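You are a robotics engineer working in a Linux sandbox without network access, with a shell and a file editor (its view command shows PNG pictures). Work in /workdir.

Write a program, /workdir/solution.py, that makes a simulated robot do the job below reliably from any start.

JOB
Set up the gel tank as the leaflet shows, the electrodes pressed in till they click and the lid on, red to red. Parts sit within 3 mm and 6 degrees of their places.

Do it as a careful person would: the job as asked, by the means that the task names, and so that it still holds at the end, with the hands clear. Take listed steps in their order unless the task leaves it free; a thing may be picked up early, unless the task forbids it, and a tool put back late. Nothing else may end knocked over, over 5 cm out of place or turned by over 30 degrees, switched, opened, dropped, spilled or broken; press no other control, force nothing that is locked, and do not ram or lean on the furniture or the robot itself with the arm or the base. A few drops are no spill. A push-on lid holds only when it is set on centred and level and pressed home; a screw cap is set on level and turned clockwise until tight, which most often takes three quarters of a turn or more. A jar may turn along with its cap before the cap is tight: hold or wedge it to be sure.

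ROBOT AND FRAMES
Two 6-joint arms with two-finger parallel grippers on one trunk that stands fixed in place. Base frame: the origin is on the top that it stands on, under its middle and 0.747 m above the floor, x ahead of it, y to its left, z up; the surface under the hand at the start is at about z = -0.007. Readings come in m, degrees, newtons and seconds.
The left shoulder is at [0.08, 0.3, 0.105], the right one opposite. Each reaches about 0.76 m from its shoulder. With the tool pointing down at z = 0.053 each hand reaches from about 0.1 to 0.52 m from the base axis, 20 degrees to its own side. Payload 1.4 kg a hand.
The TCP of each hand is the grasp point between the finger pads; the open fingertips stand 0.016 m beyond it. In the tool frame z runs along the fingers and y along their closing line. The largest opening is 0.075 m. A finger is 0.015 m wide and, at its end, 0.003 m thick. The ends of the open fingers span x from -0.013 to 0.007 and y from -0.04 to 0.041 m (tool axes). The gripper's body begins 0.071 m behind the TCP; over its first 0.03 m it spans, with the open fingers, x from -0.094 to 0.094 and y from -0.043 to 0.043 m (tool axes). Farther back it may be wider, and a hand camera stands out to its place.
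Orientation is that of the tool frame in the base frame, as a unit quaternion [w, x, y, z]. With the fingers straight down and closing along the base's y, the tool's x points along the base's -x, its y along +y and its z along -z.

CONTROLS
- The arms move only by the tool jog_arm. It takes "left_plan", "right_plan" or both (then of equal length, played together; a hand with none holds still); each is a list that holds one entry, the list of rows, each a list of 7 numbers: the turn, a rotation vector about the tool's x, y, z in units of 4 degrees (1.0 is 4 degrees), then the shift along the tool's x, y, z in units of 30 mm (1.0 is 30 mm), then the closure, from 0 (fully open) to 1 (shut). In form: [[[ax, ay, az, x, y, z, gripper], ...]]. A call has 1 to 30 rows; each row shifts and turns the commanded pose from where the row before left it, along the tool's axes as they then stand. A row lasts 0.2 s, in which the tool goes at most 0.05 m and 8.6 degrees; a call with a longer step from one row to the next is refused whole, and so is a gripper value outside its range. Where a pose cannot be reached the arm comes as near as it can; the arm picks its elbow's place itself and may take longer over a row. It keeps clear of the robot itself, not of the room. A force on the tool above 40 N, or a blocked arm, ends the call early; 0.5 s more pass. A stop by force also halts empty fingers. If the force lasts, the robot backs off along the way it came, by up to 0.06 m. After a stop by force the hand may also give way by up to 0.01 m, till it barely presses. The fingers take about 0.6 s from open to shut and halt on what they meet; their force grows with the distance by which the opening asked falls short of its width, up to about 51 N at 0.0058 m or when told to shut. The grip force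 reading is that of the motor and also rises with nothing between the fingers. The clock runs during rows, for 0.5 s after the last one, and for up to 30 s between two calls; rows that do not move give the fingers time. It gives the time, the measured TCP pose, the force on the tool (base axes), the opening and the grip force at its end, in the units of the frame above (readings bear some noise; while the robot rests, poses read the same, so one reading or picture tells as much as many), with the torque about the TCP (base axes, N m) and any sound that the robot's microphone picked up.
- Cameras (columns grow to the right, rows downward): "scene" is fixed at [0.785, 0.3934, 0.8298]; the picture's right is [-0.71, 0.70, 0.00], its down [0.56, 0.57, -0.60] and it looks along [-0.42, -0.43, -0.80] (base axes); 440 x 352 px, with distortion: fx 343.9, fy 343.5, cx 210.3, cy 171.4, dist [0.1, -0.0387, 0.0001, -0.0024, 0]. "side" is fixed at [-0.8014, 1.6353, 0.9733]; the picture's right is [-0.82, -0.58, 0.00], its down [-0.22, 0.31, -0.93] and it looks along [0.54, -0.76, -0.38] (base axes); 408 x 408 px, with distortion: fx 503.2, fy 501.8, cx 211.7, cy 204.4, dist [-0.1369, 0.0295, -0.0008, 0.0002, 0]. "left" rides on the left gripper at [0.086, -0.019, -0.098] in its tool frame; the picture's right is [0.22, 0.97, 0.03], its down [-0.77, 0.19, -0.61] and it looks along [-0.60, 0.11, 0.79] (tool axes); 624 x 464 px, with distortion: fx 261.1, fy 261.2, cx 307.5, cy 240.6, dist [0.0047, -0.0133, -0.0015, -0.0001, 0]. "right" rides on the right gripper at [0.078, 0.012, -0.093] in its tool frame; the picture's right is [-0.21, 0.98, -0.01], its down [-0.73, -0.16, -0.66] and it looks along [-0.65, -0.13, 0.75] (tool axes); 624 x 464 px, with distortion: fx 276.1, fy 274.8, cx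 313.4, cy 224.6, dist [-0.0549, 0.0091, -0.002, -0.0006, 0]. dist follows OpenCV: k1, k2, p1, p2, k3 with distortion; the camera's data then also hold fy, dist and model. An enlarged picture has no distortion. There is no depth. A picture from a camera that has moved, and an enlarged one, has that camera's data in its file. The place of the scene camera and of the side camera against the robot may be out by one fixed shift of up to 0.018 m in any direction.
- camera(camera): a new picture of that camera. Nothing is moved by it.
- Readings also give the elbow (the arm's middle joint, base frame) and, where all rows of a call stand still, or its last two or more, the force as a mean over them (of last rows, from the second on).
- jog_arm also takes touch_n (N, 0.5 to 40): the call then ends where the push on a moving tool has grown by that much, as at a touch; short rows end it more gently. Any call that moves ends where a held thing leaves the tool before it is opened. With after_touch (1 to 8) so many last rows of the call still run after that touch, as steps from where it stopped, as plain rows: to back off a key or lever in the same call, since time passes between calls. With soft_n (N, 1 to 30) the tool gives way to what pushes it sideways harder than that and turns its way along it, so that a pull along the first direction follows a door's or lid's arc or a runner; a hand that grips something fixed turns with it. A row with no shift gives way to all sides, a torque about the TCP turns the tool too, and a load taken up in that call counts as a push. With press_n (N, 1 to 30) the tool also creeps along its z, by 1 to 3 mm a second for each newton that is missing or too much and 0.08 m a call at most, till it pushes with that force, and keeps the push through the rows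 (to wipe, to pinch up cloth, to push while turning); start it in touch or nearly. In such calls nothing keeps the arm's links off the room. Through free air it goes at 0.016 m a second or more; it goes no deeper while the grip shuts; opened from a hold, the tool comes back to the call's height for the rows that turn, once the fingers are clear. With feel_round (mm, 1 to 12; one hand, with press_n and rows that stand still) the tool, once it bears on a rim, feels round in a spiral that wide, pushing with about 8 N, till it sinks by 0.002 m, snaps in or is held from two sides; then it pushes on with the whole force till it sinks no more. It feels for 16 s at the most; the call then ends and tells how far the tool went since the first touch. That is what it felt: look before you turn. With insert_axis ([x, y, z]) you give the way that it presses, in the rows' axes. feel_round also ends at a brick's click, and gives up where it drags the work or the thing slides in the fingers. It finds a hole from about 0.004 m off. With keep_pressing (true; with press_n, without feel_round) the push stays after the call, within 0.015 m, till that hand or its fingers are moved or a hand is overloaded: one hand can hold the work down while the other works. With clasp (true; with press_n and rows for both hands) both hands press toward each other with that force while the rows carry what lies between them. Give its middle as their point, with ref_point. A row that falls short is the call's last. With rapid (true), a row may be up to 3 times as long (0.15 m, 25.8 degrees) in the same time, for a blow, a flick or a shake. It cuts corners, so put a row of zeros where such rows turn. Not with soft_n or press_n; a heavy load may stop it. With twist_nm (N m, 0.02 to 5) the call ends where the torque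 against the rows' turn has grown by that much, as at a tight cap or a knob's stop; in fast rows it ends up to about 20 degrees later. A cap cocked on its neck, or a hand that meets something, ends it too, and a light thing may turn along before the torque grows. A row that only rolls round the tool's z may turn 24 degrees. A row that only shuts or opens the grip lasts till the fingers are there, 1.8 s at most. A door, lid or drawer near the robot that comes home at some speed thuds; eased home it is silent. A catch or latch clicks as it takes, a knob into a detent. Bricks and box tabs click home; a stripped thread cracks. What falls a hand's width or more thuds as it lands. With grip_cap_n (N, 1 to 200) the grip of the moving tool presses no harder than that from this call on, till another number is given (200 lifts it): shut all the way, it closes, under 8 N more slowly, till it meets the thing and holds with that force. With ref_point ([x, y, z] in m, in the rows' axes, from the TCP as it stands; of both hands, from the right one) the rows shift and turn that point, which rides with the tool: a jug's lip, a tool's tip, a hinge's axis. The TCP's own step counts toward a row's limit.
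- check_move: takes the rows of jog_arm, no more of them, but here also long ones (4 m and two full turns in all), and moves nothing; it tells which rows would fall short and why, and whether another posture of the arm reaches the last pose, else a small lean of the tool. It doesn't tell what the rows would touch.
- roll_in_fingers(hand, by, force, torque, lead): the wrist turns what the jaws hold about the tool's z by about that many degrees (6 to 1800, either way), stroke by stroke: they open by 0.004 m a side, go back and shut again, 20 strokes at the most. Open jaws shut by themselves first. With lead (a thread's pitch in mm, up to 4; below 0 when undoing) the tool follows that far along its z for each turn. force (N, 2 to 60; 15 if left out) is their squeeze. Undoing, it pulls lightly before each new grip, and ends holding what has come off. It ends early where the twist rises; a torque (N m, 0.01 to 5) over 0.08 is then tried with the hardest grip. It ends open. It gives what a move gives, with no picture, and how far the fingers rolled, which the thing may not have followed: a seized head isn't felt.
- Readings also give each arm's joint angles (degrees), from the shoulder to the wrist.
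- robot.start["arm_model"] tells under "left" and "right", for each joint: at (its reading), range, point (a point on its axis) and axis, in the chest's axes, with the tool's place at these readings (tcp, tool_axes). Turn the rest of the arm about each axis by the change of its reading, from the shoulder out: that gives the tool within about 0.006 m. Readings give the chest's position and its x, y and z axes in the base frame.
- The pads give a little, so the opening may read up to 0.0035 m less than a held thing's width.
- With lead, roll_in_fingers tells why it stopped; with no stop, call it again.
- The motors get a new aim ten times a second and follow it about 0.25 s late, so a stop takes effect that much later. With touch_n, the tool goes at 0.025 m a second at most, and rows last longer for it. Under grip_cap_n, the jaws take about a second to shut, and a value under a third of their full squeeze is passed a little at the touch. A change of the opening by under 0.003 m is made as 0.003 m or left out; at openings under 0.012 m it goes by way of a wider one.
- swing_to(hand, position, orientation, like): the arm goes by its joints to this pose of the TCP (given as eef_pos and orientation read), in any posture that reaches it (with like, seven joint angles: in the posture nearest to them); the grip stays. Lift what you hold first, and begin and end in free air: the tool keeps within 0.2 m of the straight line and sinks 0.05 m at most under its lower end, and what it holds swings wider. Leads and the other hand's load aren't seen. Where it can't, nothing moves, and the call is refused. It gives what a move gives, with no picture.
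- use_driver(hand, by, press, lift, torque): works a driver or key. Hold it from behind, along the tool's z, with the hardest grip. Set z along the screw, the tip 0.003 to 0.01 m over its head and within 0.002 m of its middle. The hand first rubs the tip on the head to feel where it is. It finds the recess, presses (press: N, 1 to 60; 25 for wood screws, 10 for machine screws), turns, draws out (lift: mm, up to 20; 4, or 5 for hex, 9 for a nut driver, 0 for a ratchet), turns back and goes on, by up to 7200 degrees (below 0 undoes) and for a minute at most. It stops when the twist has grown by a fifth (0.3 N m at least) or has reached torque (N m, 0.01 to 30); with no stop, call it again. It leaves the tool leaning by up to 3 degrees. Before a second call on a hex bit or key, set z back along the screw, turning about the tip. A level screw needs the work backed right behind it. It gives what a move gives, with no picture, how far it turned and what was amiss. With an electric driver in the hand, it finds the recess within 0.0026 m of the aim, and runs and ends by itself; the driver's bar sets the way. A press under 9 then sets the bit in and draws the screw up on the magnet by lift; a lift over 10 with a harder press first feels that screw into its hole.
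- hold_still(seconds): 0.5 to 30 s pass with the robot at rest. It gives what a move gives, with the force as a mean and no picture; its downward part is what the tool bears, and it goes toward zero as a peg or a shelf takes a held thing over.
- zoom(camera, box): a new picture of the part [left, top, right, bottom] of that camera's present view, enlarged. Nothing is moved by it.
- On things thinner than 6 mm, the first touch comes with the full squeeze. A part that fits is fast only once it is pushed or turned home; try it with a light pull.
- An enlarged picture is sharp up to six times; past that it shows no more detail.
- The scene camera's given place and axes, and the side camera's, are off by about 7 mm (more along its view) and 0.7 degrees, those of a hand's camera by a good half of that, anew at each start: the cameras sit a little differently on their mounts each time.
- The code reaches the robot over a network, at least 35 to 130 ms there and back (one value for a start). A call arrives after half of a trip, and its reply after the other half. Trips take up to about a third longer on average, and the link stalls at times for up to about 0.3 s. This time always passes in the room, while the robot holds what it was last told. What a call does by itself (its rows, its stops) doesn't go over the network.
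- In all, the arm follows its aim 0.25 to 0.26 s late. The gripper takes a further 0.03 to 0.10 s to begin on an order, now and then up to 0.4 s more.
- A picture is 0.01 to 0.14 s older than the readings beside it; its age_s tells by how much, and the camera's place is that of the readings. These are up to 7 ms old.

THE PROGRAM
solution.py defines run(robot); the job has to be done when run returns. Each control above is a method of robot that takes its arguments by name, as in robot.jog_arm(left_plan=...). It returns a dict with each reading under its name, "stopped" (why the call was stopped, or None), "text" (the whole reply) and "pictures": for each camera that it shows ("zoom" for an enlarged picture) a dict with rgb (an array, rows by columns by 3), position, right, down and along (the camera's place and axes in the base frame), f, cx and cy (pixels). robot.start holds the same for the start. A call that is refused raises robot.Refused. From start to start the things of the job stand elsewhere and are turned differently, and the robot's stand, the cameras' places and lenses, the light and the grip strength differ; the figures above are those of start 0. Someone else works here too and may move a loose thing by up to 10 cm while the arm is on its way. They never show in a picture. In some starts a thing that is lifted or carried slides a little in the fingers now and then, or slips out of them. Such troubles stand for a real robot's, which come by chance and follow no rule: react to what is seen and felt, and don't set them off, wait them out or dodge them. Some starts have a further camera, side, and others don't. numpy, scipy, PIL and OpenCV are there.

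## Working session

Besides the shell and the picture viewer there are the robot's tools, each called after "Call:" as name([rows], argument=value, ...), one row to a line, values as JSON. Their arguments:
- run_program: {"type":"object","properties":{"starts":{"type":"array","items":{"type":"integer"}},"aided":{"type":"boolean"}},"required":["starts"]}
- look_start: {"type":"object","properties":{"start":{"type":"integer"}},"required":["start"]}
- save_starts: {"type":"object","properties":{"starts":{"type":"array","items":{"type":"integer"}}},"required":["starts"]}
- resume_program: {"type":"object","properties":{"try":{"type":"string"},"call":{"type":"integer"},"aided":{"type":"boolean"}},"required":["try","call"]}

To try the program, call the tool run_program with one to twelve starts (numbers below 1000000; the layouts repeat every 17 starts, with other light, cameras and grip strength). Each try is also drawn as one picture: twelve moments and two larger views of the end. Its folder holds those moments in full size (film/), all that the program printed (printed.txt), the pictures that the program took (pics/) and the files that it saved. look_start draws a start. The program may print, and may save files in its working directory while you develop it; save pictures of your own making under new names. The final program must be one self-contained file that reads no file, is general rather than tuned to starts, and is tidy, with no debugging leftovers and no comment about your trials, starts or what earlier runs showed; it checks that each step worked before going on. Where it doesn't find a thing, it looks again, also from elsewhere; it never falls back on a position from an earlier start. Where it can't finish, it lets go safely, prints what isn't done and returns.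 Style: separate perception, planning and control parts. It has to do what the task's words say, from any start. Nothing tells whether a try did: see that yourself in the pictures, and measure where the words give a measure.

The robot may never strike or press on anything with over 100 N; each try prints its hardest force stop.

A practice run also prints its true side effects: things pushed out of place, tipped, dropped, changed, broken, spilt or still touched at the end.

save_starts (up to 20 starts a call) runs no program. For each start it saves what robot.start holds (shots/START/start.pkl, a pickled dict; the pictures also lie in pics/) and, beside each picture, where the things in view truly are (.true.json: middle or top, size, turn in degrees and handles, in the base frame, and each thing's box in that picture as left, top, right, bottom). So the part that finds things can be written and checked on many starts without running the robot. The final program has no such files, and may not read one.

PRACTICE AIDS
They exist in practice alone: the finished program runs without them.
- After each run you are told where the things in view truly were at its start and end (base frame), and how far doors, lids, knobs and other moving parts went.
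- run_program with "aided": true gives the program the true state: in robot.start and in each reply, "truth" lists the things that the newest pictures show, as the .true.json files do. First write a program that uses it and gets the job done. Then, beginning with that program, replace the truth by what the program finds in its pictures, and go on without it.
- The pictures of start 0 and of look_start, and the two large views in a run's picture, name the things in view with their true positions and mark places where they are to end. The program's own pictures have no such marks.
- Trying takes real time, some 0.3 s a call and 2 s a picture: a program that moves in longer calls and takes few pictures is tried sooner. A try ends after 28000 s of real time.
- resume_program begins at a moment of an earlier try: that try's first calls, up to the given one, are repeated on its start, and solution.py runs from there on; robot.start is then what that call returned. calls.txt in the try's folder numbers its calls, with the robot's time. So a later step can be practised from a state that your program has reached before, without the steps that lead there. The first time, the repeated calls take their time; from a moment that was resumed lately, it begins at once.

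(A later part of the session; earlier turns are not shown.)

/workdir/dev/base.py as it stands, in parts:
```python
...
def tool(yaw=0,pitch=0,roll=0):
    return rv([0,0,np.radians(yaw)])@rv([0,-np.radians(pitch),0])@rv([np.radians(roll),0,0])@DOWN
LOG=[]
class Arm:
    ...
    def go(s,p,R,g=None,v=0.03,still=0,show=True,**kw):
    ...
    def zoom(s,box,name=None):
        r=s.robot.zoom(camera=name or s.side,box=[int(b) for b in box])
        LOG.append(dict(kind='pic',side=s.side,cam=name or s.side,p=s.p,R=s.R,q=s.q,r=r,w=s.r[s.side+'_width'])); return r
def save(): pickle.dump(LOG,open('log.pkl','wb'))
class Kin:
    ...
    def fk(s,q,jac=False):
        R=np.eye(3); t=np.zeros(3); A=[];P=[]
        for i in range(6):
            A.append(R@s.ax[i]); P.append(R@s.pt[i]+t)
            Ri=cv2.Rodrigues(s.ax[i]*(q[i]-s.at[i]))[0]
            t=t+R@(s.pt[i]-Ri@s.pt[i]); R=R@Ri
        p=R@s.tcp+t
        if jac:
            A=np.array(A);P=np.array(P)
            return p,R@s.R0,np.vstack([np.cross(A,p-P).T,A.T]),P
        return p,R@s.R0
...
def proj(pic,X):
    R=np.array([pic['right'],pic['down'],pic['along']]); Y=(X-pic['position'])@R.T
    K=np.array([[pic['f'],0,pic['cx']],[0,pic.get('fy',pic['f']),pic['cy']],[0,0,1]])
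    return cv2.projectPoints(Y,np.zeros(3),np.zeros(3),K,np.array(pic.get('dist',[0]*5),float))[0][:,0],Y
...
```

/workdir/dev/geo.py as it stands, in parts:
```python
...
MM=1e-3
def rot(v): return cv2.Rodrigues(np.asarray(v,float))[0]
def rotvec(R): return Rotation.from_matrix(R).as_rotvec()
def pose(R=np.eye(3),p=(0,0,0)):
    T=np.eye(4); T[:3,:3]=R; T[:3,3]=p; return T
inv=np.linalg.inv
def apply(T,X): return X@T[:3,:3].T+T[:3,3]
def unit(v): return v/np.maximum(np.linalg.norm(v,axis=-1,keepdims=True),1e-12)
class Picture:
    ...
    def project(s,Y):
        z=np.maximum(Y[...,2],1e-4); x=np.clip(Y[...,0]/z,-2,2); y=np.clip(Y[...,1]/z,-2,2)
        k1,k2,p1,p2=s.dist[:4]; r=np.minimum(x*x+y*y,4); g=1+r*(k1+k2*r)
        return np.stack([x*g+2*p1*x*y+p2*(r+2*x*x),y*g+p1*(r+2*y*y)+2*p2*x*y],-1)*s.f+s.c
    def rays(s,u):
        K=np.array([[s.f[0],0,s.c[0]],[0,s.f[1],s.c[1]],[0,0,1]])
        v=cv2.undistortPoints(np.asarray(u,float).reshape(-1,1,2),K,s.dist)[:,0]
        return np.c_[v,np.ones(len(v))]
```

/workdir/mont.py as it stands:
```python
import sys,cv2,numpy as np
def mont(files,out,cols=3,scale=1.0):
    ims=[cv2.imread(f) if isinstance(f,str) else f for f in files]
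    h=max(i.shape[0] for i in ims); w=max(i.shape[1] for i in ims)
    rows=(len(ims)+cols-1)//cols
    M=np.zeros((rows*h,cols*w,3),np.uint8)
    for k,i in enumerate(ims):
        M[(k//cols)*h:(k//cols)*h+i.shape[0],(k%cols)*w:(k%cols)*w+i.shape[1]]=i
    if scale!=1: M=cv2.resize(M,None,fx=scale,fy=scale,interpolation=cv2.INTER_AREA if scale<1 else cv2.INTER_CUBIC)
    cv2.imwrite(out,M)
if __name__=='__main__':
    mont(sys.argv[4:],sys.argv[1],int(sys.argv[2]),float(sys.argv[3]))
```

View /workdir/tmp/a.png

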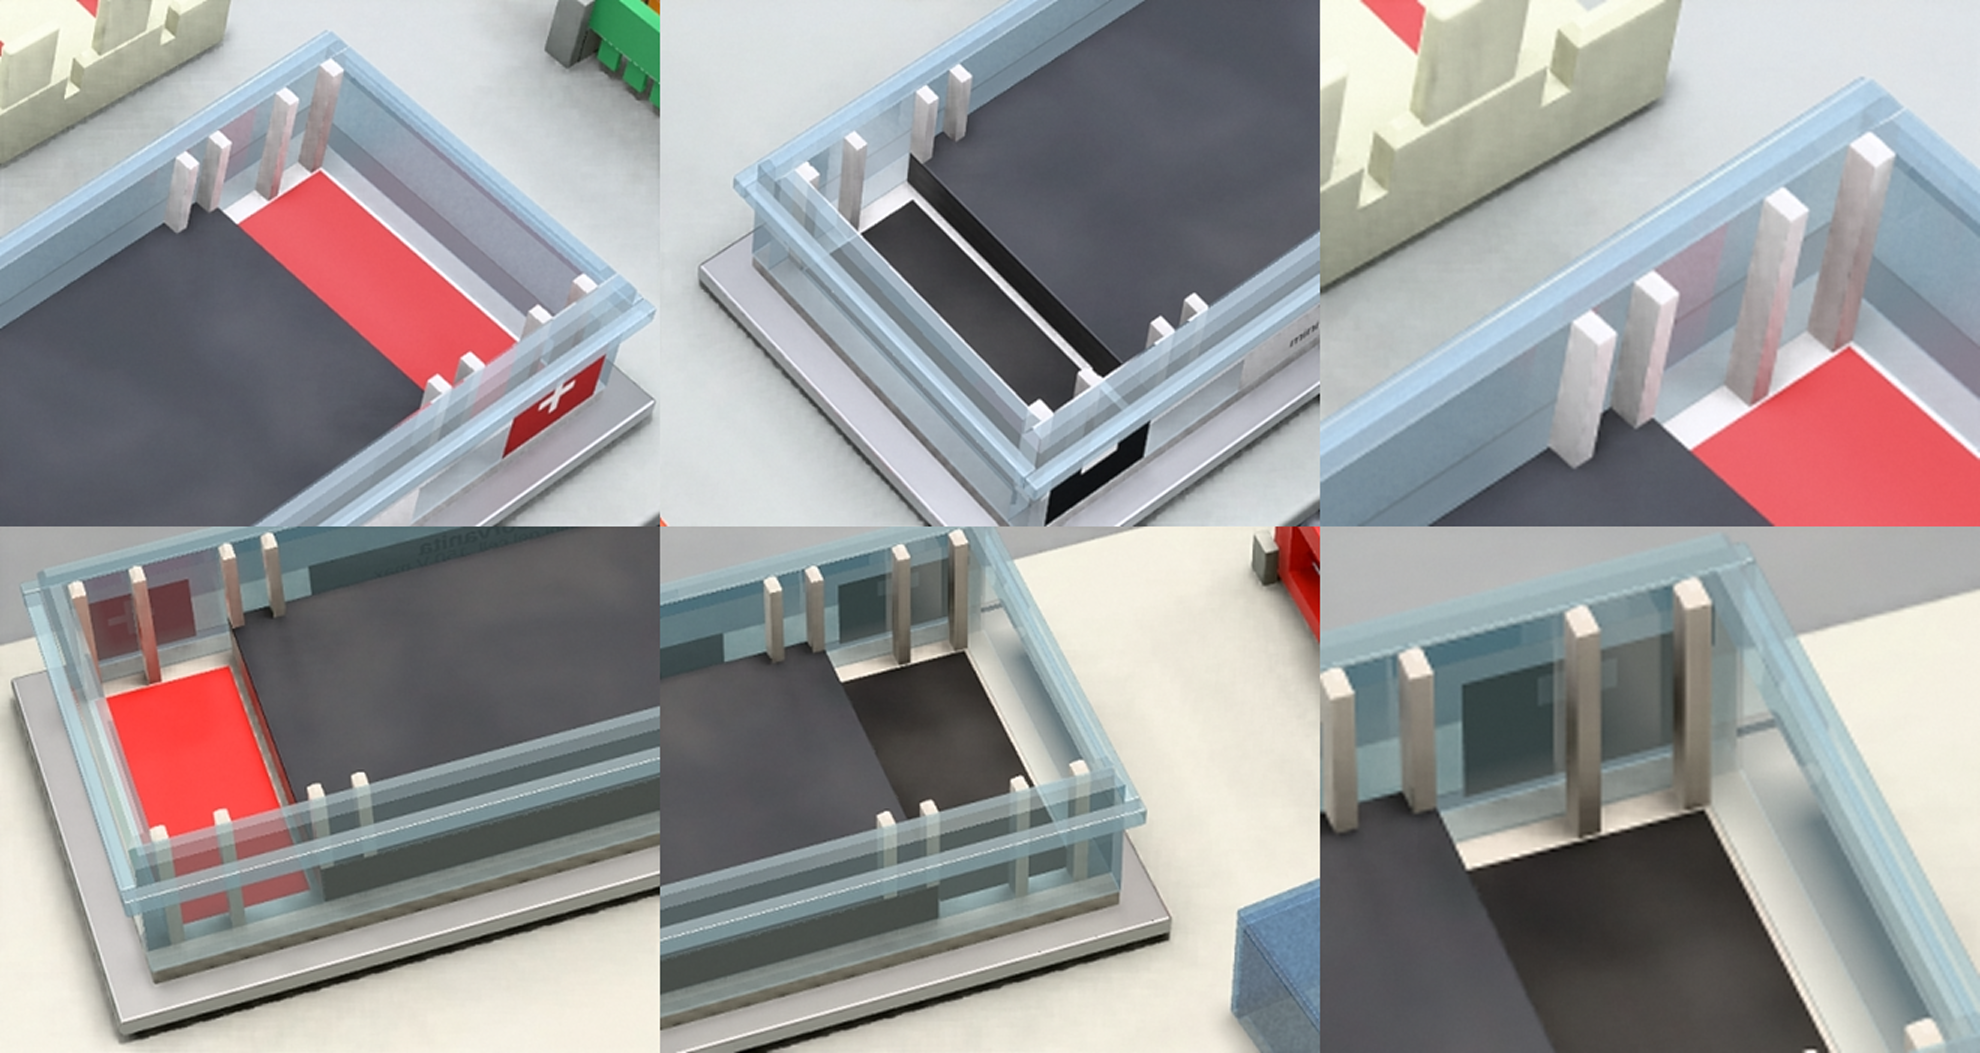

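```bash
cd /workdir; cat > /tmp/t.py <<'E'
import sys; sys.path[:0]=['dev','.']
from geo import *
import pickle
from scipy.optimize import least_squares
d0=dict(r1=52,r2=63,r3=85,r4=100,ry=41,rz=48,bz=6,px=66,pz=20,iy=43,fx0=68,fx1=102,fy=38,fz=10,wx=106,wy=47,lx=110,ly=52,lz=40)
obs=[('12',2,(0,0),[((187,160),'r1,ry,rz'),((218,138),'r2,ry,rz'),((286,95),'r3,ry,rz'),((331,65),'r4,ry,rz'),((436,382),'r1,-ry,rz'),((470,358),'r2,-ry,rz'),((539,313),'r3,-ry,rz'),((584,282),'r4,-ry,rz'),((654,402),'116,-56,bz'),((320,169),'fx1,fy,fz'),((329,30),'wx,wy,50'),((656,311),'lx,-ly,lz')]),
('12',4,(660,0),[((698,267),'-116,56,bz'),((909,154),'-px,iy,pz'),((913,198),'-fx0,fy,fz'),((926,92),'-r2,ry,rz'),((960,71),'-r1,ry,rz'),((854,139),'-r3,ry,rz'),((733,181),'-lx,ly,lz')]),
('13',2,(0,527),[((360,778),'r1,ry,rz'),((316,790),'r2,ry,rz'),((222,815),'r3,ry,rz'),((158,831),'r4,ry,rz'),((269,539),'r1,-ry,rz'),((227,550),'r2,-ry,rz'),((137,573),'r3,-ry,rz'),((77,589),'r4,-ry,rz'),((12,681),'116,-56,bz'),((120,1019),'116,56,bz'),((123,1033),'116,56,0'),((231,666),'fx0,-fy,fz'),((106,699),'fx1,-fy,fz'),((154,985),'wx,wy,bz'),((125,903),'lx,ly,lz')]),
('13',4,(660,527),[((1170,917),'-116,56,bz'),((1119,904),'-wx,wy,bz'),((965,651),'-fx1,-fy,fz'),((1146,810),'-lx,ly,lz'),((958,537),'-r4,-ry,rz'),((1079,767),'-r4,ry,rz')])]
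L={r:pickle.load(open(f'runs/006_start{r}/log.pkl','rb')) for r in ('12','13')}
def res(x):
    d=dict(zip(d0,x)); out=[]
    for run,i,off,pts in obs:
        t=[t for t in L[run][-1]['r']['truth'] if t['name']=='gel tank'][0]
        k=len(d0)+4*(run=='13')
        T=pose(rot([0,0,np.radians(t['yaw']+x[k+3])]),np.r_[t['centre'][:2],t['foot_top_z'][0]]+x[k:k+3]*1e-3)
        P=Picture(L[run][i]['r']['pictures']['zoom'])
        for u,e in pts:
            X=np.array(eval(e,{},d))*0.974e-3
            out+=list(P.project(apply(inv(P.read)@T,X))-((np.array(u)-off+.5)/1.5-.5))
    return np.r_[out,x[len(d0):]/10]
s=least_squares(res,np.r_[list(d0.values()),np.zeros(8)])
print({k:round(float(v),1) for k,v in zip(d0,s.x)},s.x[-8:].round(1),np.abs(s.fun).max())
E
python3 /tmp/t.py; python3 - <<'E'
import sys; sys.path[:0]=['dev','.']
import pickle,cv2
from geo import *
from mont import mont
# rectify flat parts onto their near face
ims=[]
for run,i,name,th in (('12',14,'red electrode',5),('12',16,'casting gate',3),('12',18,'blue gel comb',2),('12',10,'gel tray',41),('12',12,'gel tank lid',0),('13',17,'casting gate',3)):
    L=pickle.load(open(f'runs/006_start{run}/log.pkl','rb'))
    t=[t for t in L[-1]['r']['truth'] if t['name']==name][-1]
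    P=Picture(L[i]['r']['pictures']['zoom'])
    T=pose(rot([0,0,np.radians(t['yaw']+(90 if th in(41,0) else 0))]),np.r_[t['centre'][:2],t['foot_top_z'][0]])
    sg=np.sign((inv(T)@P.read)[0,3])
    k=.2 if th else .4
    yy,zz=np.meshgrid((np.arange(650)-325)*k,(450-np.arange(550))*k)
    u=P.project(apply(inv(P.read)@T,np.stack([yy*0+sg*th,yy,zz],-1)*.974e-3)).astype(np.float32)
    ims.append(cv2.remap(P.rgb[...,::-1].copy(),u,None,cv2.INTER_CUBIC))
mont(ims,'tmp/a.png',3)
E
```

```text
{'r1': 52.2, 'r2': 62.6, 'r3': 84.3, 'r4': 98.8, 'ry': 39.9, 'rz': 47.9, 'bz': 6.1, 'px': -355.8, 'pz': -788.1, 'iy': 447.5, 'fx0': 66.7, 'fx1': 98.1, 'fy': 35.6, 'fz': 13.4, 'wx': 106.1, 'wy': 47.7, 'lx': 110.5, 'ly': 52.0, 'lz': 40.9} [-12.6   6.2   9.7  -0.5 -16.2 -15.5   4.7  -0.2] 3.4731306174165297
```

View /workdir/tmp/a.png

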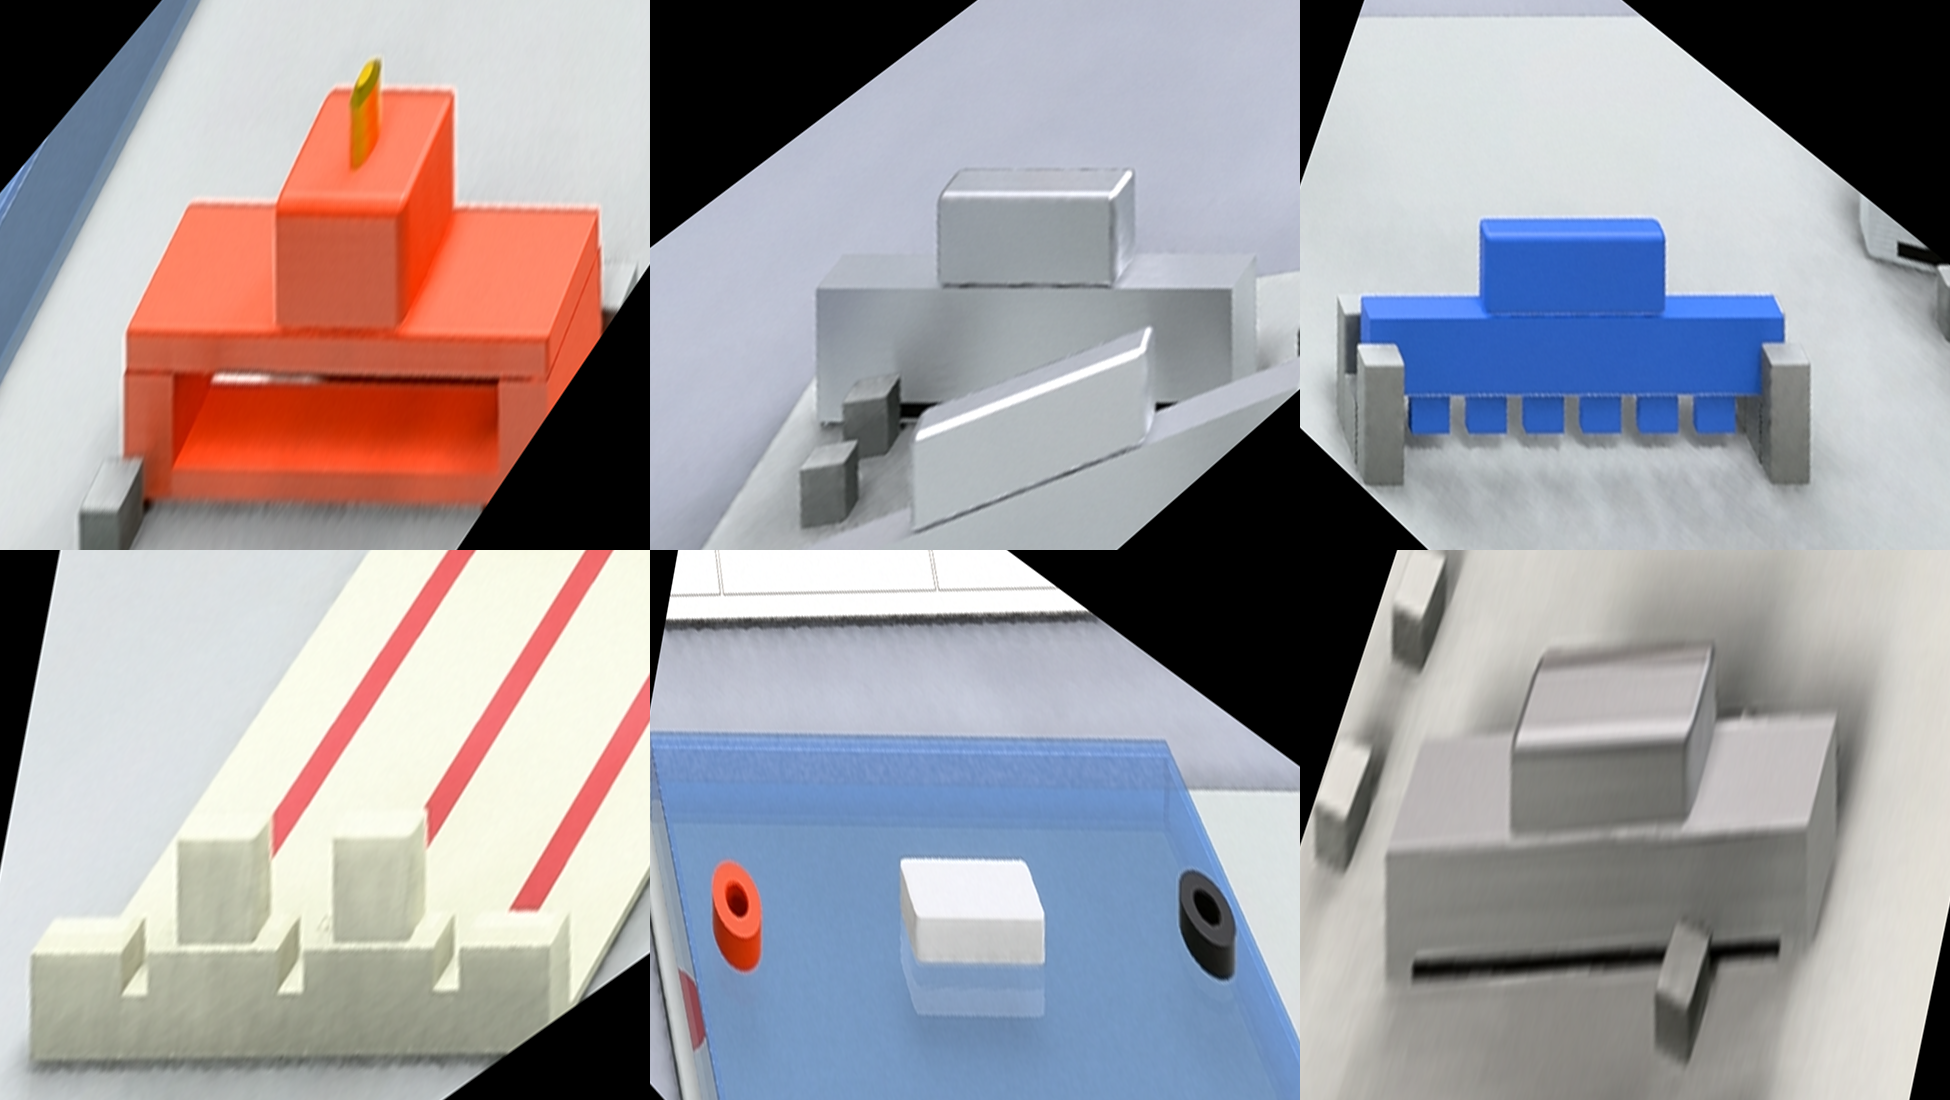

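```bash
cd /workdir; cat > dev/shapes.py <<'E'
from geo import *
import itertools, json, os
# name: (red, green, blue, opacity)
PAINTS = {
 'ground': (.62,.62,.62,1), 'board': (.78,.78,.75,1), 'bench': (.5,.5,.53,1), 'grey': (.62,.62,.63,1), 'white': (.88,.87,.85,1),
 'dark': (.17,.17,.2,1), 'black': (.12,.12,.12,1), 'red': (.75,.15,.13,1), 'gold': (.65,.45,.1,1),
 'cream': (.85,.85,.68,1), 'blue': (.13,.3,.72,1), 'green': (.15,.55,.28,1), 'orange': (.85,.45,.12,1),
 'glass': (.55,.68,.75,.45), 'lid': (.25,.42,.62,.75)}
PAINT = {n:i for i,n in enumerate(PAINTS)}
RGBA = np.array(list(PAINTS.values()))
def span(v): return (-v,v) if np.isscalar(v) else v
def block(x,y,z): return np.array(list(itertools.product(span(x),span(y),span(z))),float)
def drum(x,r,z,n=14):
    a=np.arange(n)*2*np.pi/n
    return np.array([[x+r*np.cos(t),r*np.sin(t),h] for h in z for t in a])
def bevelled(x,y,z,bx,by,bz):
    x,y=sorted(span(x)),sorted(span(y))
    return np.r_[block(x,y,(z[0],z[1]-bz)),block((x[0]+bx,x[1]-bx),(y[0]+by,y[1]-by),(z[1],))]
S=(-1,1)
DIMS={
'tank':dict(bz=6,by=56,wx=106,wy=47.5,wz=50,ix=102,iy=43,fz=12,px=65,pz=22,fx0=66.5,fx1=98.5,fy=36.5,lx=110,ly=52,lz0=37,lz1=41,r1=52.3,r2=62.7,r3=84.3,r4=99,ga=1.6,ea=1.9,ry=37.5,rz=48,ez=48),
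'tray':dict(y=41,iy=37,fz=3,wz=22,nz=12.5,nw=2.6,nx=30,ex0=7,ex1=23,ey0=37,ey1=41,ez=44,sw=3,sy=35),
'electrode':dict(t=5,h=34,tw=12,tt=5,tz=58,iy=32,z0=6,z1=27,pr=2,pz=71),
'gate':dict(t=3,h=28,tw=18,tt=3,tz=46,sy=36.5,s0=1.2,s1=4),
'comb':dict(t=2,z0=7,h=22,tw=18,tt=2,tz=40),
'lid':dict(y=52,h=35,hx=25,hy=7,hz=55,cx=91.5,cr=8,cz=47),
}
if os.path.exists('dev/dims.json'):
    for k,v in json.load(open('dev/dims.json')).items(): DIMS[k].update({a:b for a,b in v.items() if a in DIMS[k]})
def tank(bz,by,wx,wy,wz,ix,iy,fz,px,pz,fx0,fx1,fy,lx,ly,lz0,lz1,r1,r2,r3,r4,ga,ea,ry,rz,ez,paint=None):
    o=[('grey',block(116,by,(0,bz))),('white',block(wx,wy,(bz,fz))),('dark',block(px,iy,(fz,pz)))]
    for s,c in ((1,'red'),(-1,'black')):
        o+=[(c,block((s*fx0,s*fx1),fy,(fz,fz+.1))),('glass',block(wx,(s*iy,s*wy),(fz,wz))),('glass',block((s*ix,s*wx),iy,(fz,wz))),
            ('glass',block(lx,(s*wy,s*ly),(lz0,lz1))),('glass',block((s*wx,s*lx),wy,(lz0,lz1)))]
        for t in S:
            for x,a,z in ((r1,ga,(pz,rz)),(r2,ga,(pz,rz)),(r3,ea,(fz,ez)),(r4,ea,(fz,ez))):
                o.append(('white',block((s*x-a,s*x+a),(t*ry,t*iy),z)))
    return o
def tray(y,iy,fz,wz,nz,nw,nx,ex0,ex1,ey0,ey1,ez,sw,sy,paint=None):
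    o=[('cream',block(50,iy,(0,fz)))]+[('red',block((x-sw,x+sw),sy,(fz,fz+.1))) for x in (-nx,0,nx)]
    for t in S:
        o.append(('cream',block(50,(t*iy,t*y),(0,nz))))
        for s in S:
            o+=[('cream',block((s*nw,s*(nx-nw)),(t*iy,t*y),(nz,wz))),('cream',block((s*(nx+nw),s*50),(t*iy,t*y),(nz,wz))),('cream',block((s*ex0,s*ex1),(t*ey0,t*ey1),(wz,ez)))]
    return o
def electrode(t,h,tw,tt,tz,iy,z0,z1,pr,pz,paint):
    return [(paint,block(t,41.5,(0,z0))),(paint,block(t,41.5,(z1,h))),(paint,block(t,(iy,41.5),(z0,z1))),(paint,block(t,(-iy,-41.5),(z0,z1))),(paint,block(tt,tw,(h,tz))),('gold',drum(0,pr,(tz,pz)))]
def gate(t,h,tw,tt,tz,sy,s0,s1,paint=None):
    return [('grey',block(t,41.5,(0,h))),('grey',block(tt,tw,(h,tz)))]+[('black',block((s*t,s*(t+.1)),sy,(s0,s1))) for s in S]
def comb(t,z0,h,tw,tt,tz,paint):
    return [(paint,block(t,41,(z0,h))),(paint,block(tt,tw,(h,tz)))]
def lid(y,h,hx,hy,hz,cx,cr,cz,paint=None):
    return [('lid',block(110,y,(0,h))),('white',block(hx,hy,(h,hz))),('red',drum(cx,cr,(h,cz))),('black',drum(-cx,cr,(h,cz)))]

class Shape:
    def __init__(self,solids,step=3):
        self.solids=solids
        self.paint=np.array([PAINT[p] for p,_ in solids])
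        self.corners=np.concatenate([v for _,v in solids])*MM
        self.low,self.high=self.corners.min(0),self.corners.max(0)
        faces=[];rows=[];first=0
        for k,(_,v) in enumerate(solids):
            eq=ConvexHull(v).equations; eq=eq[np.unique(eq.round(4)+0.,axis=0,return_index=True)[1]]
            faces.append(eq*[1,1,1,MM])
            on=np.abs(v@eq[:,:3].T+eq[:,3])<1e-3
            for a,b in itertools.combinations(range(len(eq)),2):
                ends=np.flatnonzero(on[:,a]&on[:,b])
                if len(ends)==2:
                    length=np.linalg.norm(v[ends[0]]-v[ends[1]]); n=int(np.ceil(length/step)) if length>1.5 else 0
                    rows+=[(k,*(ends+first),(i+.5)/n,length/n,*eq[a,:3],*eq[b,:3]) for i in range(n)]
            first+=len(v)
        self.faces=np.concatenate(faces); self.first=np.cumsum([0]+[len(f) for f in faces[:-1]])
        rows=np.array(rows); i,j,t=rows[:,1].astype(int),rows[:,2].astype(int),rows[:,3:4]
        P=self.corners[i]*(1-t)+self.corners[j]*t; n1,n2=rows[:,5:8],rows[:,8:11]
        own=self.paint[rows[:,0].astype(int)]
        e=.04*MM
        out,s1,s2=(self.paint_at(P+e*d) for d in (n1+n2,n1-n2,n2-n1))
        smooth=(n1*n2).sum(1)>.8
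        clear=lambda p:(p<0)|(RGBA[p,3]<1)
        flat=((s1==own)^(s2==own))&(out!=own)
        keep=(smooth|~flat)&(clear(out)|clear(s1)|clear(s2))
        free=unit((n1+n2)*clear(out)[:,None]+(n1-n2)*clear(s1)[:,None]+(n2-n1)*clear(s2)[:,None])
        T=unit(self.corners[j]-self.corners[i])
        from scipy.spatial import cKDTree
        for a,b in sorted(cKDTree(P).query_pairs(step*.6*MM)):
            if keep[a] and keep[b] and (i[a],j[a])!=(i[b],j[b]) and abs(T[a]@T[b])>.99 and np.linalg.norm(np.cross(P[a]-P[b],T[a]))<.15*MM: keep[b]=False
        self.ijt=(i[keep],j[keep],t[keep]); self.solid=rows[keep,0].astype(int)
        self.point,self.tangent,self.free,self.n1,self.n2,self.smooth,self.length,self.own=(v[keep] for v in (P,T,free,n1,n2,smooth,rows[:,4]*MM,own))
    def paint_at(self,X):
        inside=np.maximum.reduceat(X@self.faces[:,:3].T+self.faces[:,3],self.first,axis=1)<0
        return np.where(inside.any(1),self.paint[inside.argmax(1)],-1)
    def hits(self,eye,rays):
        gap=(-(self.faces[:,:3]@eye+self.faces[:,3])).astype(np.float32)
        slope=(self.faces[:,:3]@rays.T).astype(np.float32); slope[slope==0]=1e-12
        t=gap[:,None]/slope
        enter=np.maximum.reduceat(np.where(slope<0,t,0),self.first); leave=np.minimum.reduceat(np.where(slope>0,t,np.inf),self.first)
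        return np.where(enter<leave,enter,np.inf).T
def make(kind,paint=None,step=3,**over): return Shape(globals()[kind](**{**DIMS[kind],**over},paint=paint),step)

OPP=np.array([[.4,.4,.4],[.71,-.71,0],[-.41,-.41,.82]],np.float32)
def cast(scene,rays):
    depth=[];paint=[]
    for shape,T in scene:
        depth.append(shape.hits(-T[:3,3]@T[:3,:3],rays@T[:3,:3])); paint.append(shape.paint)
    return np.concatenate(depth,1),np.concatenate(paint)
def shade(scene,rays):
    depth,paint=cast(scene,rays)
    colour=np.zeros((len(rays),3)); left=np.ones(len(rays)); n=np.arange(len(rays))
    for _ in range(4):
        k=depth.argmin(1); c=RGBA[np.where(np.isfinite(depth[n,k]),paint[k],0)]; depth[n,k]=np.inf
        colour+=(left*c[:,3])[:,None]*c[:,:3]; left*=1-c[:,3]
    return colour
def twist(x): return pose(rot(x[3:]),x[:3])
def untwist(T): return np.r_[T[:3,3],rotvec(T[:3,:3])]
class Outline:
    """visible edge samples"""
    def __init__(self,pic,shape,T,others=(),most=500):
        scene=[(shape,T),*others]; self.pic=pic; self.shape=shape
        eye=-T[:3,3]@T[:3,:3]; to_eye=eye-shape.point
        f1,f2=(shape.n1*to_eye).sum(1)>0,(shape.n2*to_eye).sum(1)>0
        Y=apply(T,shape.point); u=pic.project(Y)
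        k=np.flatnonzero(np.where(shape.smooth,f1^f2,f1|f2)&(Y[:,2]>.02)&(u>3).all(1)&(u<[pic.w-4,pic.h-4]).all(1))
        if len(k)>2*most: k=k[np.linspace(0,len(k)-1,2*most).astype(int)]
        depth,paint=cast(scene,apply(T,shape.point[k]+.2*MM*shape.free[k]))
        through=np.prod(np.where(depth<1,1-RGBA[paint,3],1),axis=1)
        k=k[through>.4]; through=through[through>.4]
        Y=Y[k]; side=unit(np.cross(Y,shape.tangent[k]@T[:3,:3].T))*Y[:,2:]*.8/pic.f[0]
        c=shade(scene,np.r_[Y+side,Y-side])@OPP.T
        self.contrast=c[:len(k)]-c[len(k):]
        size=np.linalg.norm(self.contrast,axis=1)
        self.signed=size>.22
        self.k=k; self.place(T)
        self.weight=np.clip(size/.35,.35*through,1)*np.minimum(self.pixels/5,1)
    def place(self,T):
        P,t=self.shape.point[self.k],self.shape.tangent[self.k]; Y=apply(T,P); self.T=T
        self.u=self.pic.project(Y)
        D=np.stack([self.pic.project(Y+1e-5*T[:3,i])-self.u for i in range(3)],-1)/1e-5
        along=np.einsum('nij,nj->ni',D,t); self.pixels=np.linalg.norm(along,axis=1)*self.shape.length[self.k]
        self.along=unit(along); self.normal=self.along[:,::-1]*[-1,1]
        g=np.einsum('ni,nij->nj',self.normal,D); self.J=np.c_[g,np.cross(P,g)]
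    def search(self,reach):
        """edge peaks along the normals: strength (n, 2*reach+1) and sub-pixel offset"""
        d=np.arange(-reach-2,reach+3); s=np.array([-1.5,0,1.5])
        at=self.u[:,None,None]+self.along[:,None,None]*s[:,None,None]+self.normal[:,None,None]*d[:,None]
        if not hasattr(self.pic,'opp'):
            self.pic.opp=cv2.GaussianBlur(self.pic.rgb.astype(np.float32),(0,0),.6)@OPP.T
        v=cv2.remap(self.pic.opp,at.reshape(len(at),-1,2).astype(np.float32),None,cv2.INTER_LINEAR,borderMode=cv2.BORDER_REPLICATE).reshape(len(at),3,-1,3)
        m=v.mean(1); g=(m[:,2:]-m[:,:-2])/2; across=(g*g).sum(-1); skew=(((v[:,2]-v[:,0])[:,1:-1]/3)**2).sum(-1)
        r=np.sqrt(across)
        agree=np.einsum('ndc,nc->nd',g,unit(self.contrast))
        r=np.where(self.signed[:,None],np.maximum(agree,0),r)
        a,b,c=r[:,:-2],r[:,1:-1],r[:,2:]
        peak=(b>a)&(b>=c)
        self.offset=d[2:-2]+np.where(peak,.5*(a-c)/np.minimum(a-2*b+c,-1e-6),0)
        floor=1.5+.012*m[:,2:-2,0]+2*np.linalg.norm(self.contrast,axis=1)[:,None]
        self.strength=peak*b*b/(b*b+floor*floor)*(across/(across+skew+1e-6))[:,1:-1]**3
        self.reach=reach
    def field(self,sigma):
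        """per sample and quarter-pixel shift: support and the offset of the edge that gives it"""
        n=min(self.strength.shape[1],max(3,self.reach//2+2))
        top=np.argpartition(-self.strength,n-1,axis=1)[:,:n]
        w=np.take_along_axis(self.strength,top,1).astype(np.float32); o=np.take_along_axis(self.offset,top,1).astype(np.float32)
        step=sigma/3; d=np.arange(-self.reach-3*sigma,self.reach+3*sigma,step,dtype=np.float32)
        e=w[:,None]*np.exp(-.5*((d[:,None]-o[:,None])/sigma)**2)
        best=e.argmax(2); support=e.max(2); target=np.take_along_axis(o,best,1); row=np.arange(len(w))
        def look(shift):
            i=np.clip(np.rint((shift-d[0])/step).astype(int),0,len(d)-1)
            return support[row,i],target[row,i]
        return look
RNG=np.random.default_rng(0)
def fit(pic,shape,T0,cov,others=(),start=None):
    prior=inv(cov); T=T0 if start is None else start
    o=Outline(pic,shape,T,others)
    if o.weight.sum()<4: return None
    spread=np.sqrt(np.einsum('ni,ij,nj->n',o.J,cov,o.J))
    reach=int(np.clip(2.5*np.percentile(spread,80)+2,4,45)) if start is None else 4
    for stage in range(3):
        if stage==1 and reach>8:
            o=Outline(pic,shape,T,others)
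            if o.weight.sum()<4: return None
        if stage: reach=max(3,reach//3); o.place(T)
        o.search(reach)
        off=untwist(inv(T0)@T); gain=min(1,60/o.weight.sum())
        X=np.zeros((1,6))
        if reach>4:
            X=RNG.multivariate_normal(np.zeros(6),cov*(1.5 if stage==0 else .15),1500 if stage==0 else 300); X[0]=0
        JJ=(o.J[:,:,None]*o.J[:,None]).reshape(-1,36)
        for sigma,keep in ((max(1.5,reach/6),60),(max(1.1,reach/14),20),(.8,6)):
            look=o.field(sigma)
            merit=lambda X:look(X@o.J.T)[0]@o.weight*gain-.25*np.einsum('ki,ij,kj->k',X+off,prior,X+off)
            X=X[np.argsort(-merit(X))[:keep]]
            for _ in range(4):
                s,target=look(X@o.J.T); w=s*o.weight*gain*2/sigma**2
                X=np.linalg.solve((w@JJ).reshape(-1,6,6)+prior,((w*target)@o.J-prior@off)[...,None])[...,0]
        x=X[merit(X).argmax()]; T=T@twist(x)
    s,target=look(o.J@x); o.support=s; o.res=target-o.J@x; o.w=s*o.weight*gain*2/.64
    o.info=o.J.T@(o.J*o.w[:,None]); o.quality=s@o.weight/o.weight.sum(); o.place(T)
    return o
def draw(o,im=None,z=1):
    if im is None: im=cv2.resize(o.pic.rgb[...,::-1],None,fx=z,fy=z,interpolation=cv2.INTER_CUBIC)
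    for u,a,s in zip(o.u,o.along,getattr(o,'support',o.weight*0)):
        p=((u+.5)*z-.5); cv2.line(im,tuple(((p-a*1.2)*16).astype(int)),tuple(((p+a*1.2)*16).astype(int)),(0,255,0) if s>.3 else (255,0,255),1,cv2.LINE_AA,4)
    return im
E
cat > dev/dimfit.py <<'E'
import sys; sys.path[:0]=['dev','.']
from shapes import *
import shapes,pickle,time
from mont import mont
kind=sys.argv[1]
KEY={'tank':'gel tank','tray':'gel tray','electrode':'electrode','gate':'casting gate','comb':'gel comb','lid':'gel tank lid'}
items=[]
for run in ['005_start0','005_start10','006_start12','006_start13','006_start6']:
    L=pickle.load(open(f'runs/{run}/log.pkl','rb'))
    TT=L[-1]['r']['truth']; sc=[t for t in TT if t['name']=='gel tank lid'][0]['size'][0]/.22
    for i,l in enumerate(L):
        if not l.get('name','').endswith(KEY[kind]): continue
        if run=='005_start10' and kind=='tank' and i>90: continue
        t=[t for t in TT if t['name']==l['name']][0 if run[2]=='5' else -1]
        P=Picture(l['r']['pictures']['zoom'])
        T=inv(P.read)@pose(rot([0,0,np.radians(t['yaw'])]),np.r_[t['centre'][:2],t['centre'][2]-t['size'][2]/2]); T[:3,3]/=sc
        if l['cam']=='side': continue
        items.append(dict(pic=P,T=T,paint=l['name'].split()[0],tag=f'{run[9:]}/{i}',far=l['cam']=='scene'))
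def shapes_for(): return {p:make(kind,p,2) for p in {i['paint'] for i in items}}
SH=shapes_for(); t0=time.time()
for it in items:
    P=it['pic']; best=None
    for sh in range(6 if it['far'] else 3):
        T=it['T']@twist(np.r_[RNG.normal(size=3)*(.012 if it['far'] else .005)*(sh>0),0,0,0])
        k=4; small=Picture(dict(rgb=cv2.resize(P.rgb[:P.h//k*k,:P.w//k*k],None,fx=1/k,fy=1/k,interpolation=cv2.INTER_AREA),f=P.f[0]/k,cx=(P.c[0]+.5)/k-.5,cy=(P.c[1]+.5)/k-.5,right=[1,0,0],down=[0,1,0],along=[0,0,1],position=[0,0,0]))
        r=.012 if it['far'] else .04
        o=fit(small,SH[it['paint']],T,np.diag([.008]*3+[r]*3)**2)
        if o: o=fit(P,SH[it['paint']],o.T,np.diag([.0015]*3+[r/2]*3)**2)
        if o and (best is None or o.quality*o.weight.sum()**.5>best.quality*best.weight.sum()**.5): best=o
    it['o']=best
print([(i['tag'],round(i['o'].quality,2).item()) for i in items if i['o']],time.time()-t0)
thr=float(sys.argv[2]); items=[i for i in items if i['o'] and i['o'].quality>thr and i['o'].weight.sum()>40]
D=DIMS[kind]; names=list(D)
for rep,sg in enumerate([3,3,2,2,1.5,1.5,1,1,1]):
    SH=shapes_for(); H=np.eye(len(names))*1; g=np.zeros(len(names))
    cor=lambda **o:np.concatenate([v for _,v in getattr(shapes,kind)(**{**D,**o},paint='red')])*MM
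    dC=np.stack([(cor(**{n:D[n]+.01})-cor())/.01 for n in names],-1)
    for it in items:
        sh=SH[it['paint']]; o=Outline(it['pic'],sh,it['o'].T,most=2000); o.search(int(3*sg)); s,r=o.field(sg)(np.zeros(len(o.k)))
        i,j,t=(v[o.k] for v in sh.ijt); Jd=np.einsum('ni,nij->nj',o.J[:,:3],dC[i]*(1-t[...,None])+dC[j]*t[...,None])
        w=s*o.weight; A=o.J.T@(o.J*w[:,None])+np.diag([1e4]*3+[1e2]*3); B=o.J.T@(Jd*w[:,None]); b=o.J.T@(w*r)
        H+=Jd.T@(Jd*w[:,None])-B.T@inv(A)@B; g+=Jd.T@(w*r)-B.T@inv(A)@b
        o.support=s; o.quality=s@o.weight/o.weight.sum(); it.update(o=o,ABb=(A,B,b))
    d=np.linalg.solve(H,g)
    for n,v in zip(names,d): D[n]+=v
    for it in items:
        A,B,b=it['ABb']; it['o'].T=it['o'].T@twist(np.linalg.solve(A,b-B@d))
print(' '.join(f'{n}={D[n]:.2f}({s:.2f})' for n,s in zip(names,np.sqrt(np.diag(inv(H))))),len(items),np.mean([i['o'].quality for i in items]))
json.dump(DIMS,open('dev/dims.json','w'))
ims=[]
for it in items[::max(1,len(items)//6)][:6]:
    im=draw(it['o']); cv2.putText(im,it['tag']+' %.2f'%it['o'].quality,(5,20),0,.6,(0,255,255),2); ims.append(im)
mont(ims,f'tmp/{kind}.png',3)
E
export OMP_NUM_THREADS=1; python3 dev/dimfit.py tank .3
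```

```text
[('0/2', 0.37), ('0/5', 0.33), ('0/8', 0.19), ('0/11', 0.29), ('0/14', 0.24), ('0/17', 0.24), ('0/20', 0.23), ('0/161', 0.27), ('0/164', 0.38), ('0/167', 0.37), ('0/170', 0.36), ('0/195', 0.31), ('10/2', 0.45), ('10/5', 0.4), ('10/8', 0.36), ('10/11', 0.36), ('10/14', 0.4), ('10/17', 0.4), ('10/20', 0.35), ('12/0', 0.39), ('12/2', 0.39), ('12/4', 0.32), ('12/6', 0.32), ('12/8', 0.29), ('13/0', 0.29), ('13/2', 0.36), ('13/4', 0.35), ('13/6', 0.29), ('13/8', 0.23)] 15.245172262191772
bz=6.93(0.09) by=56.00(0.04) wx=106.61(0.05) wy=47.93(0.03) wz=47.68(0.10) ix=101.66(0.06) iy=42.67(0.03) fz=10.62(0.09) px=64.34(0.04) pz=21.94(0.10) fx0=66.33(0.10) fx1=99.91(0.06) fy=37.64(0.08) lx=110.75(0.06) ly=52.01(0.03) lz0=35.90(0.10) lz1=40.24(0.10) r1=52.47(0.04) r2=62.77(0.04) r3=84.53(0.04) r4=98.97(0.05) ga=1.49(0.02) ea=1.59(0.02) ry=37.72(0.03) rz=46.39(0.12) ez=46.51(0.12) 19 0.46359847568208884
```

View /workdir/tmp/tank.png

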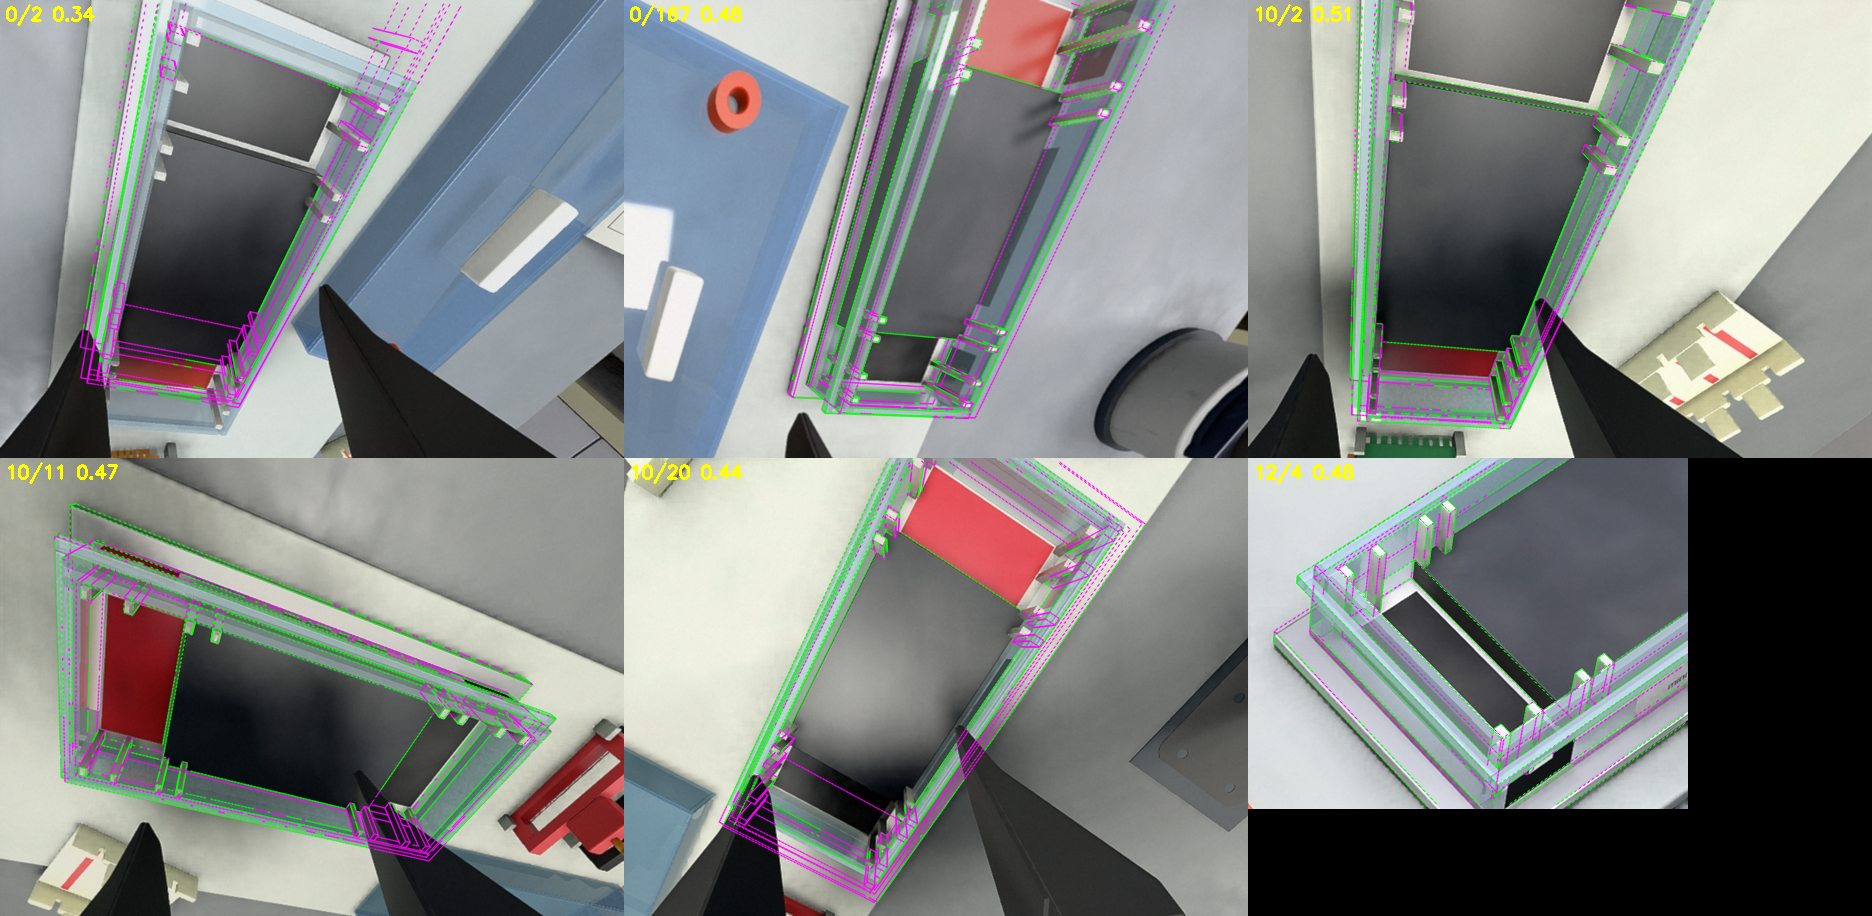

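```bash
cd /workdir; python3 - <<'E'
s=open('dev/shapes.py').read()
s=s.replace("n=int(np.ceil(length/step)) if length>1.5 else 0","n=int(np.ceil(length/step/max(1,(length/25)**.5))) if length>1.5 else 0")
s=s.replace("<.15*MM: keep[b]=False","<.15*MM: keep[a if (clear(s1)&clear(s2))[b] else b]=False")
s=s.replace("np.minimum(self.pixels/5,1)","np.minimum(self.pixels/5,1)*RGBA[shape.own[k],3]")
open('dev/shapes.py','w').write(s)
s=open('dev/dimfit.py').read()
s=s.replace("names=list(D)","names=[n for n in D if n not in sys.argv[3:]]")
s=s.replace("range(6 if it['far'] else 3)","range(6)")
open('dev/dimfit.py','w').write(s)
import json
d=json.load(open('dev/dims.json')); d['tank'].update(wz=50,rz=48,ez=48,lz0=37,lz1=41,fz=12); json.dump(d,open('dev/dims.json','w'))
E
export OMP_NUM_THREADS=1; python3 dev/dimfit.py tank .35 wz; python3 dev/dimfit.py tank .42 wz
cat dev/base.py > solution.py; cat >> solution.py <<'E'
def run(robot):
    a=Arm(robot,'right'); b=Arm(robot,'left')
    a.go([0.33,-0.2,0.135],tool(0),show=False)
    b.go([0.33,0.2,0.14],tool(0),show=False)
    b.go([0.33,0.1,0.135],tool(0),show=False)
    for h in (a,b):
      for g in (0,0.35,0.7,0.85,1):
        r=h.go(h.cp,h.cR,g=g,still=4,show=False); print(r[h.side+'_width'],r[h.side+'_grip_force'],end=';')
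        pic=h.cam()['pictures'][h.side]
        u,_=proj(pic,h.p[None]); k=pic['f']*(.45 if g<.5 else .25)
        h.zoom(np.round(np.r_[u[0]-[k,k*.75],u[0]+[k,k*.75]])); LOG[-1]['name']='fingers'
        if g in (0.35,):
          for cam in ('scene','side'):
            if cam not in robot.start['pictures']: continue
            pic=robot.start['pictures'][cam]
            u,Y=proj(pic,h.p[None]+[0,0,.025]); r=pic['f']*.085/Y[0,2]
            try: h.zoom(np.round(np.r_[u[0]-[r,r*.8],u[0]+[r,r*.8]]),cam); LOG[-1]['name']='fingers'
            except robot.Refused as e: pass
    LOG.append(dict(kind='start',r=robot.start))
    save()
E
```

```text
[('0/2', 0.24), ('0/5', 0.3), ('0/8', 0.39), ('0/11', 0.4), ('0/14', 0.2), ('0/17', 0.24), ('0/20', 0.26), ('0/161', 0.21), ('0/164', 0.2), ('0/167', 0.39), ('0/170', 0.41), ('0/195', 0.31), ('10/2', 0.54), ('10/5', 0.48), ('10/8', 0.39), ('10/11', 0.39), ('10/14', 0.5), ('10/17', 0.47), ('10/20', 0.48), ('12/0', 0.44), ('12/2', 0.42), ('12/4', 0.43), ('12/6', 0.38), ('12/8', 0.41), ('13/0', 0.25), ('13/2', 0.47), ('13/4', 0.37), ('13/6', 0.4), ('13/8', 0.39)] 21.16401219367981
bz=10.05(0.08) by=56.14(0.05) wx=106.86(0.06) wy=48.35(0.04) ix=100.69(0.06) iy=42.26(0.03) fz=13.52(0.05) px=64.30(0.04) pz=25.66(0.06) fx0=66.54(0.05) fx1=99.83(0.05) fy=37.26(0.03) lx=110.80(0.07) ly=52.29(0.05) lz0=39.31(0.09) lz1=43.77(0.07) r1=52.54(0.04) r2=62.81(0.04) r3=84.59(0.05) r4=99.08(0.05) ga=1.55(0.01) ea=1.63(0.01) ry=37.75(0.03) rz=49.66(0.06) ez=49.74(0.06) 20 0.5968458063691162
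[('0/2', 0.23), ('0/5', 0.36), ('0/8', 0.51), ('0/11', 0.52), ('0/14', 0.19), ('0/17', 0.59), ('0/20', 0.3), ('0/161', 0.54), ('0/164', 0.49), ('0/167', 0.48), ('0/170', 0.51), ('0/195', 0.53), ('10/2', 0.64), ('10/5', 0.61), ('10/8', 0.5), ('10/11', 0.49), ('10/14', 0.58), ('10/17', 0.59), ('10/20', 0.63), ('12/0', 0.57), ('12/2', 0.62), ('12/4', 0.57), ('12/6', 0.68), ('12/8', 0.27), ('13/0', 0.27), ('13/2', 0.56), ('13/4', 0.2), ('13/6', 0.57), ('13/8', 0.53)] 22.43149733543396
bz=12.58(0.09) by=56.56(0.05) wx=107.00(0.06) wy=48.44(0.04) ix=100.85(0.07) iy=42.33(0.03) fz=13.44(0.06) px=64.44(0.04) pz=25.63(0.06) fx0=66.66(0.05) fx1=99.99(0.06) fy=37.34(0.03) lx=111.02(0.08) ly=52.40(0.05) lz0=39.33(0.09) lz1=43.82(0.07) r1=52.63(0.04) r2=62.92(0.04) r3=84.73(0.05) r4=99.24(0.06) ga=1.56(0.01) ea=1.63(0.01) ry=37.82(0.03) rz=49.70(0.06) ez=49.74(0.06) 22 0.5964544647097767
```

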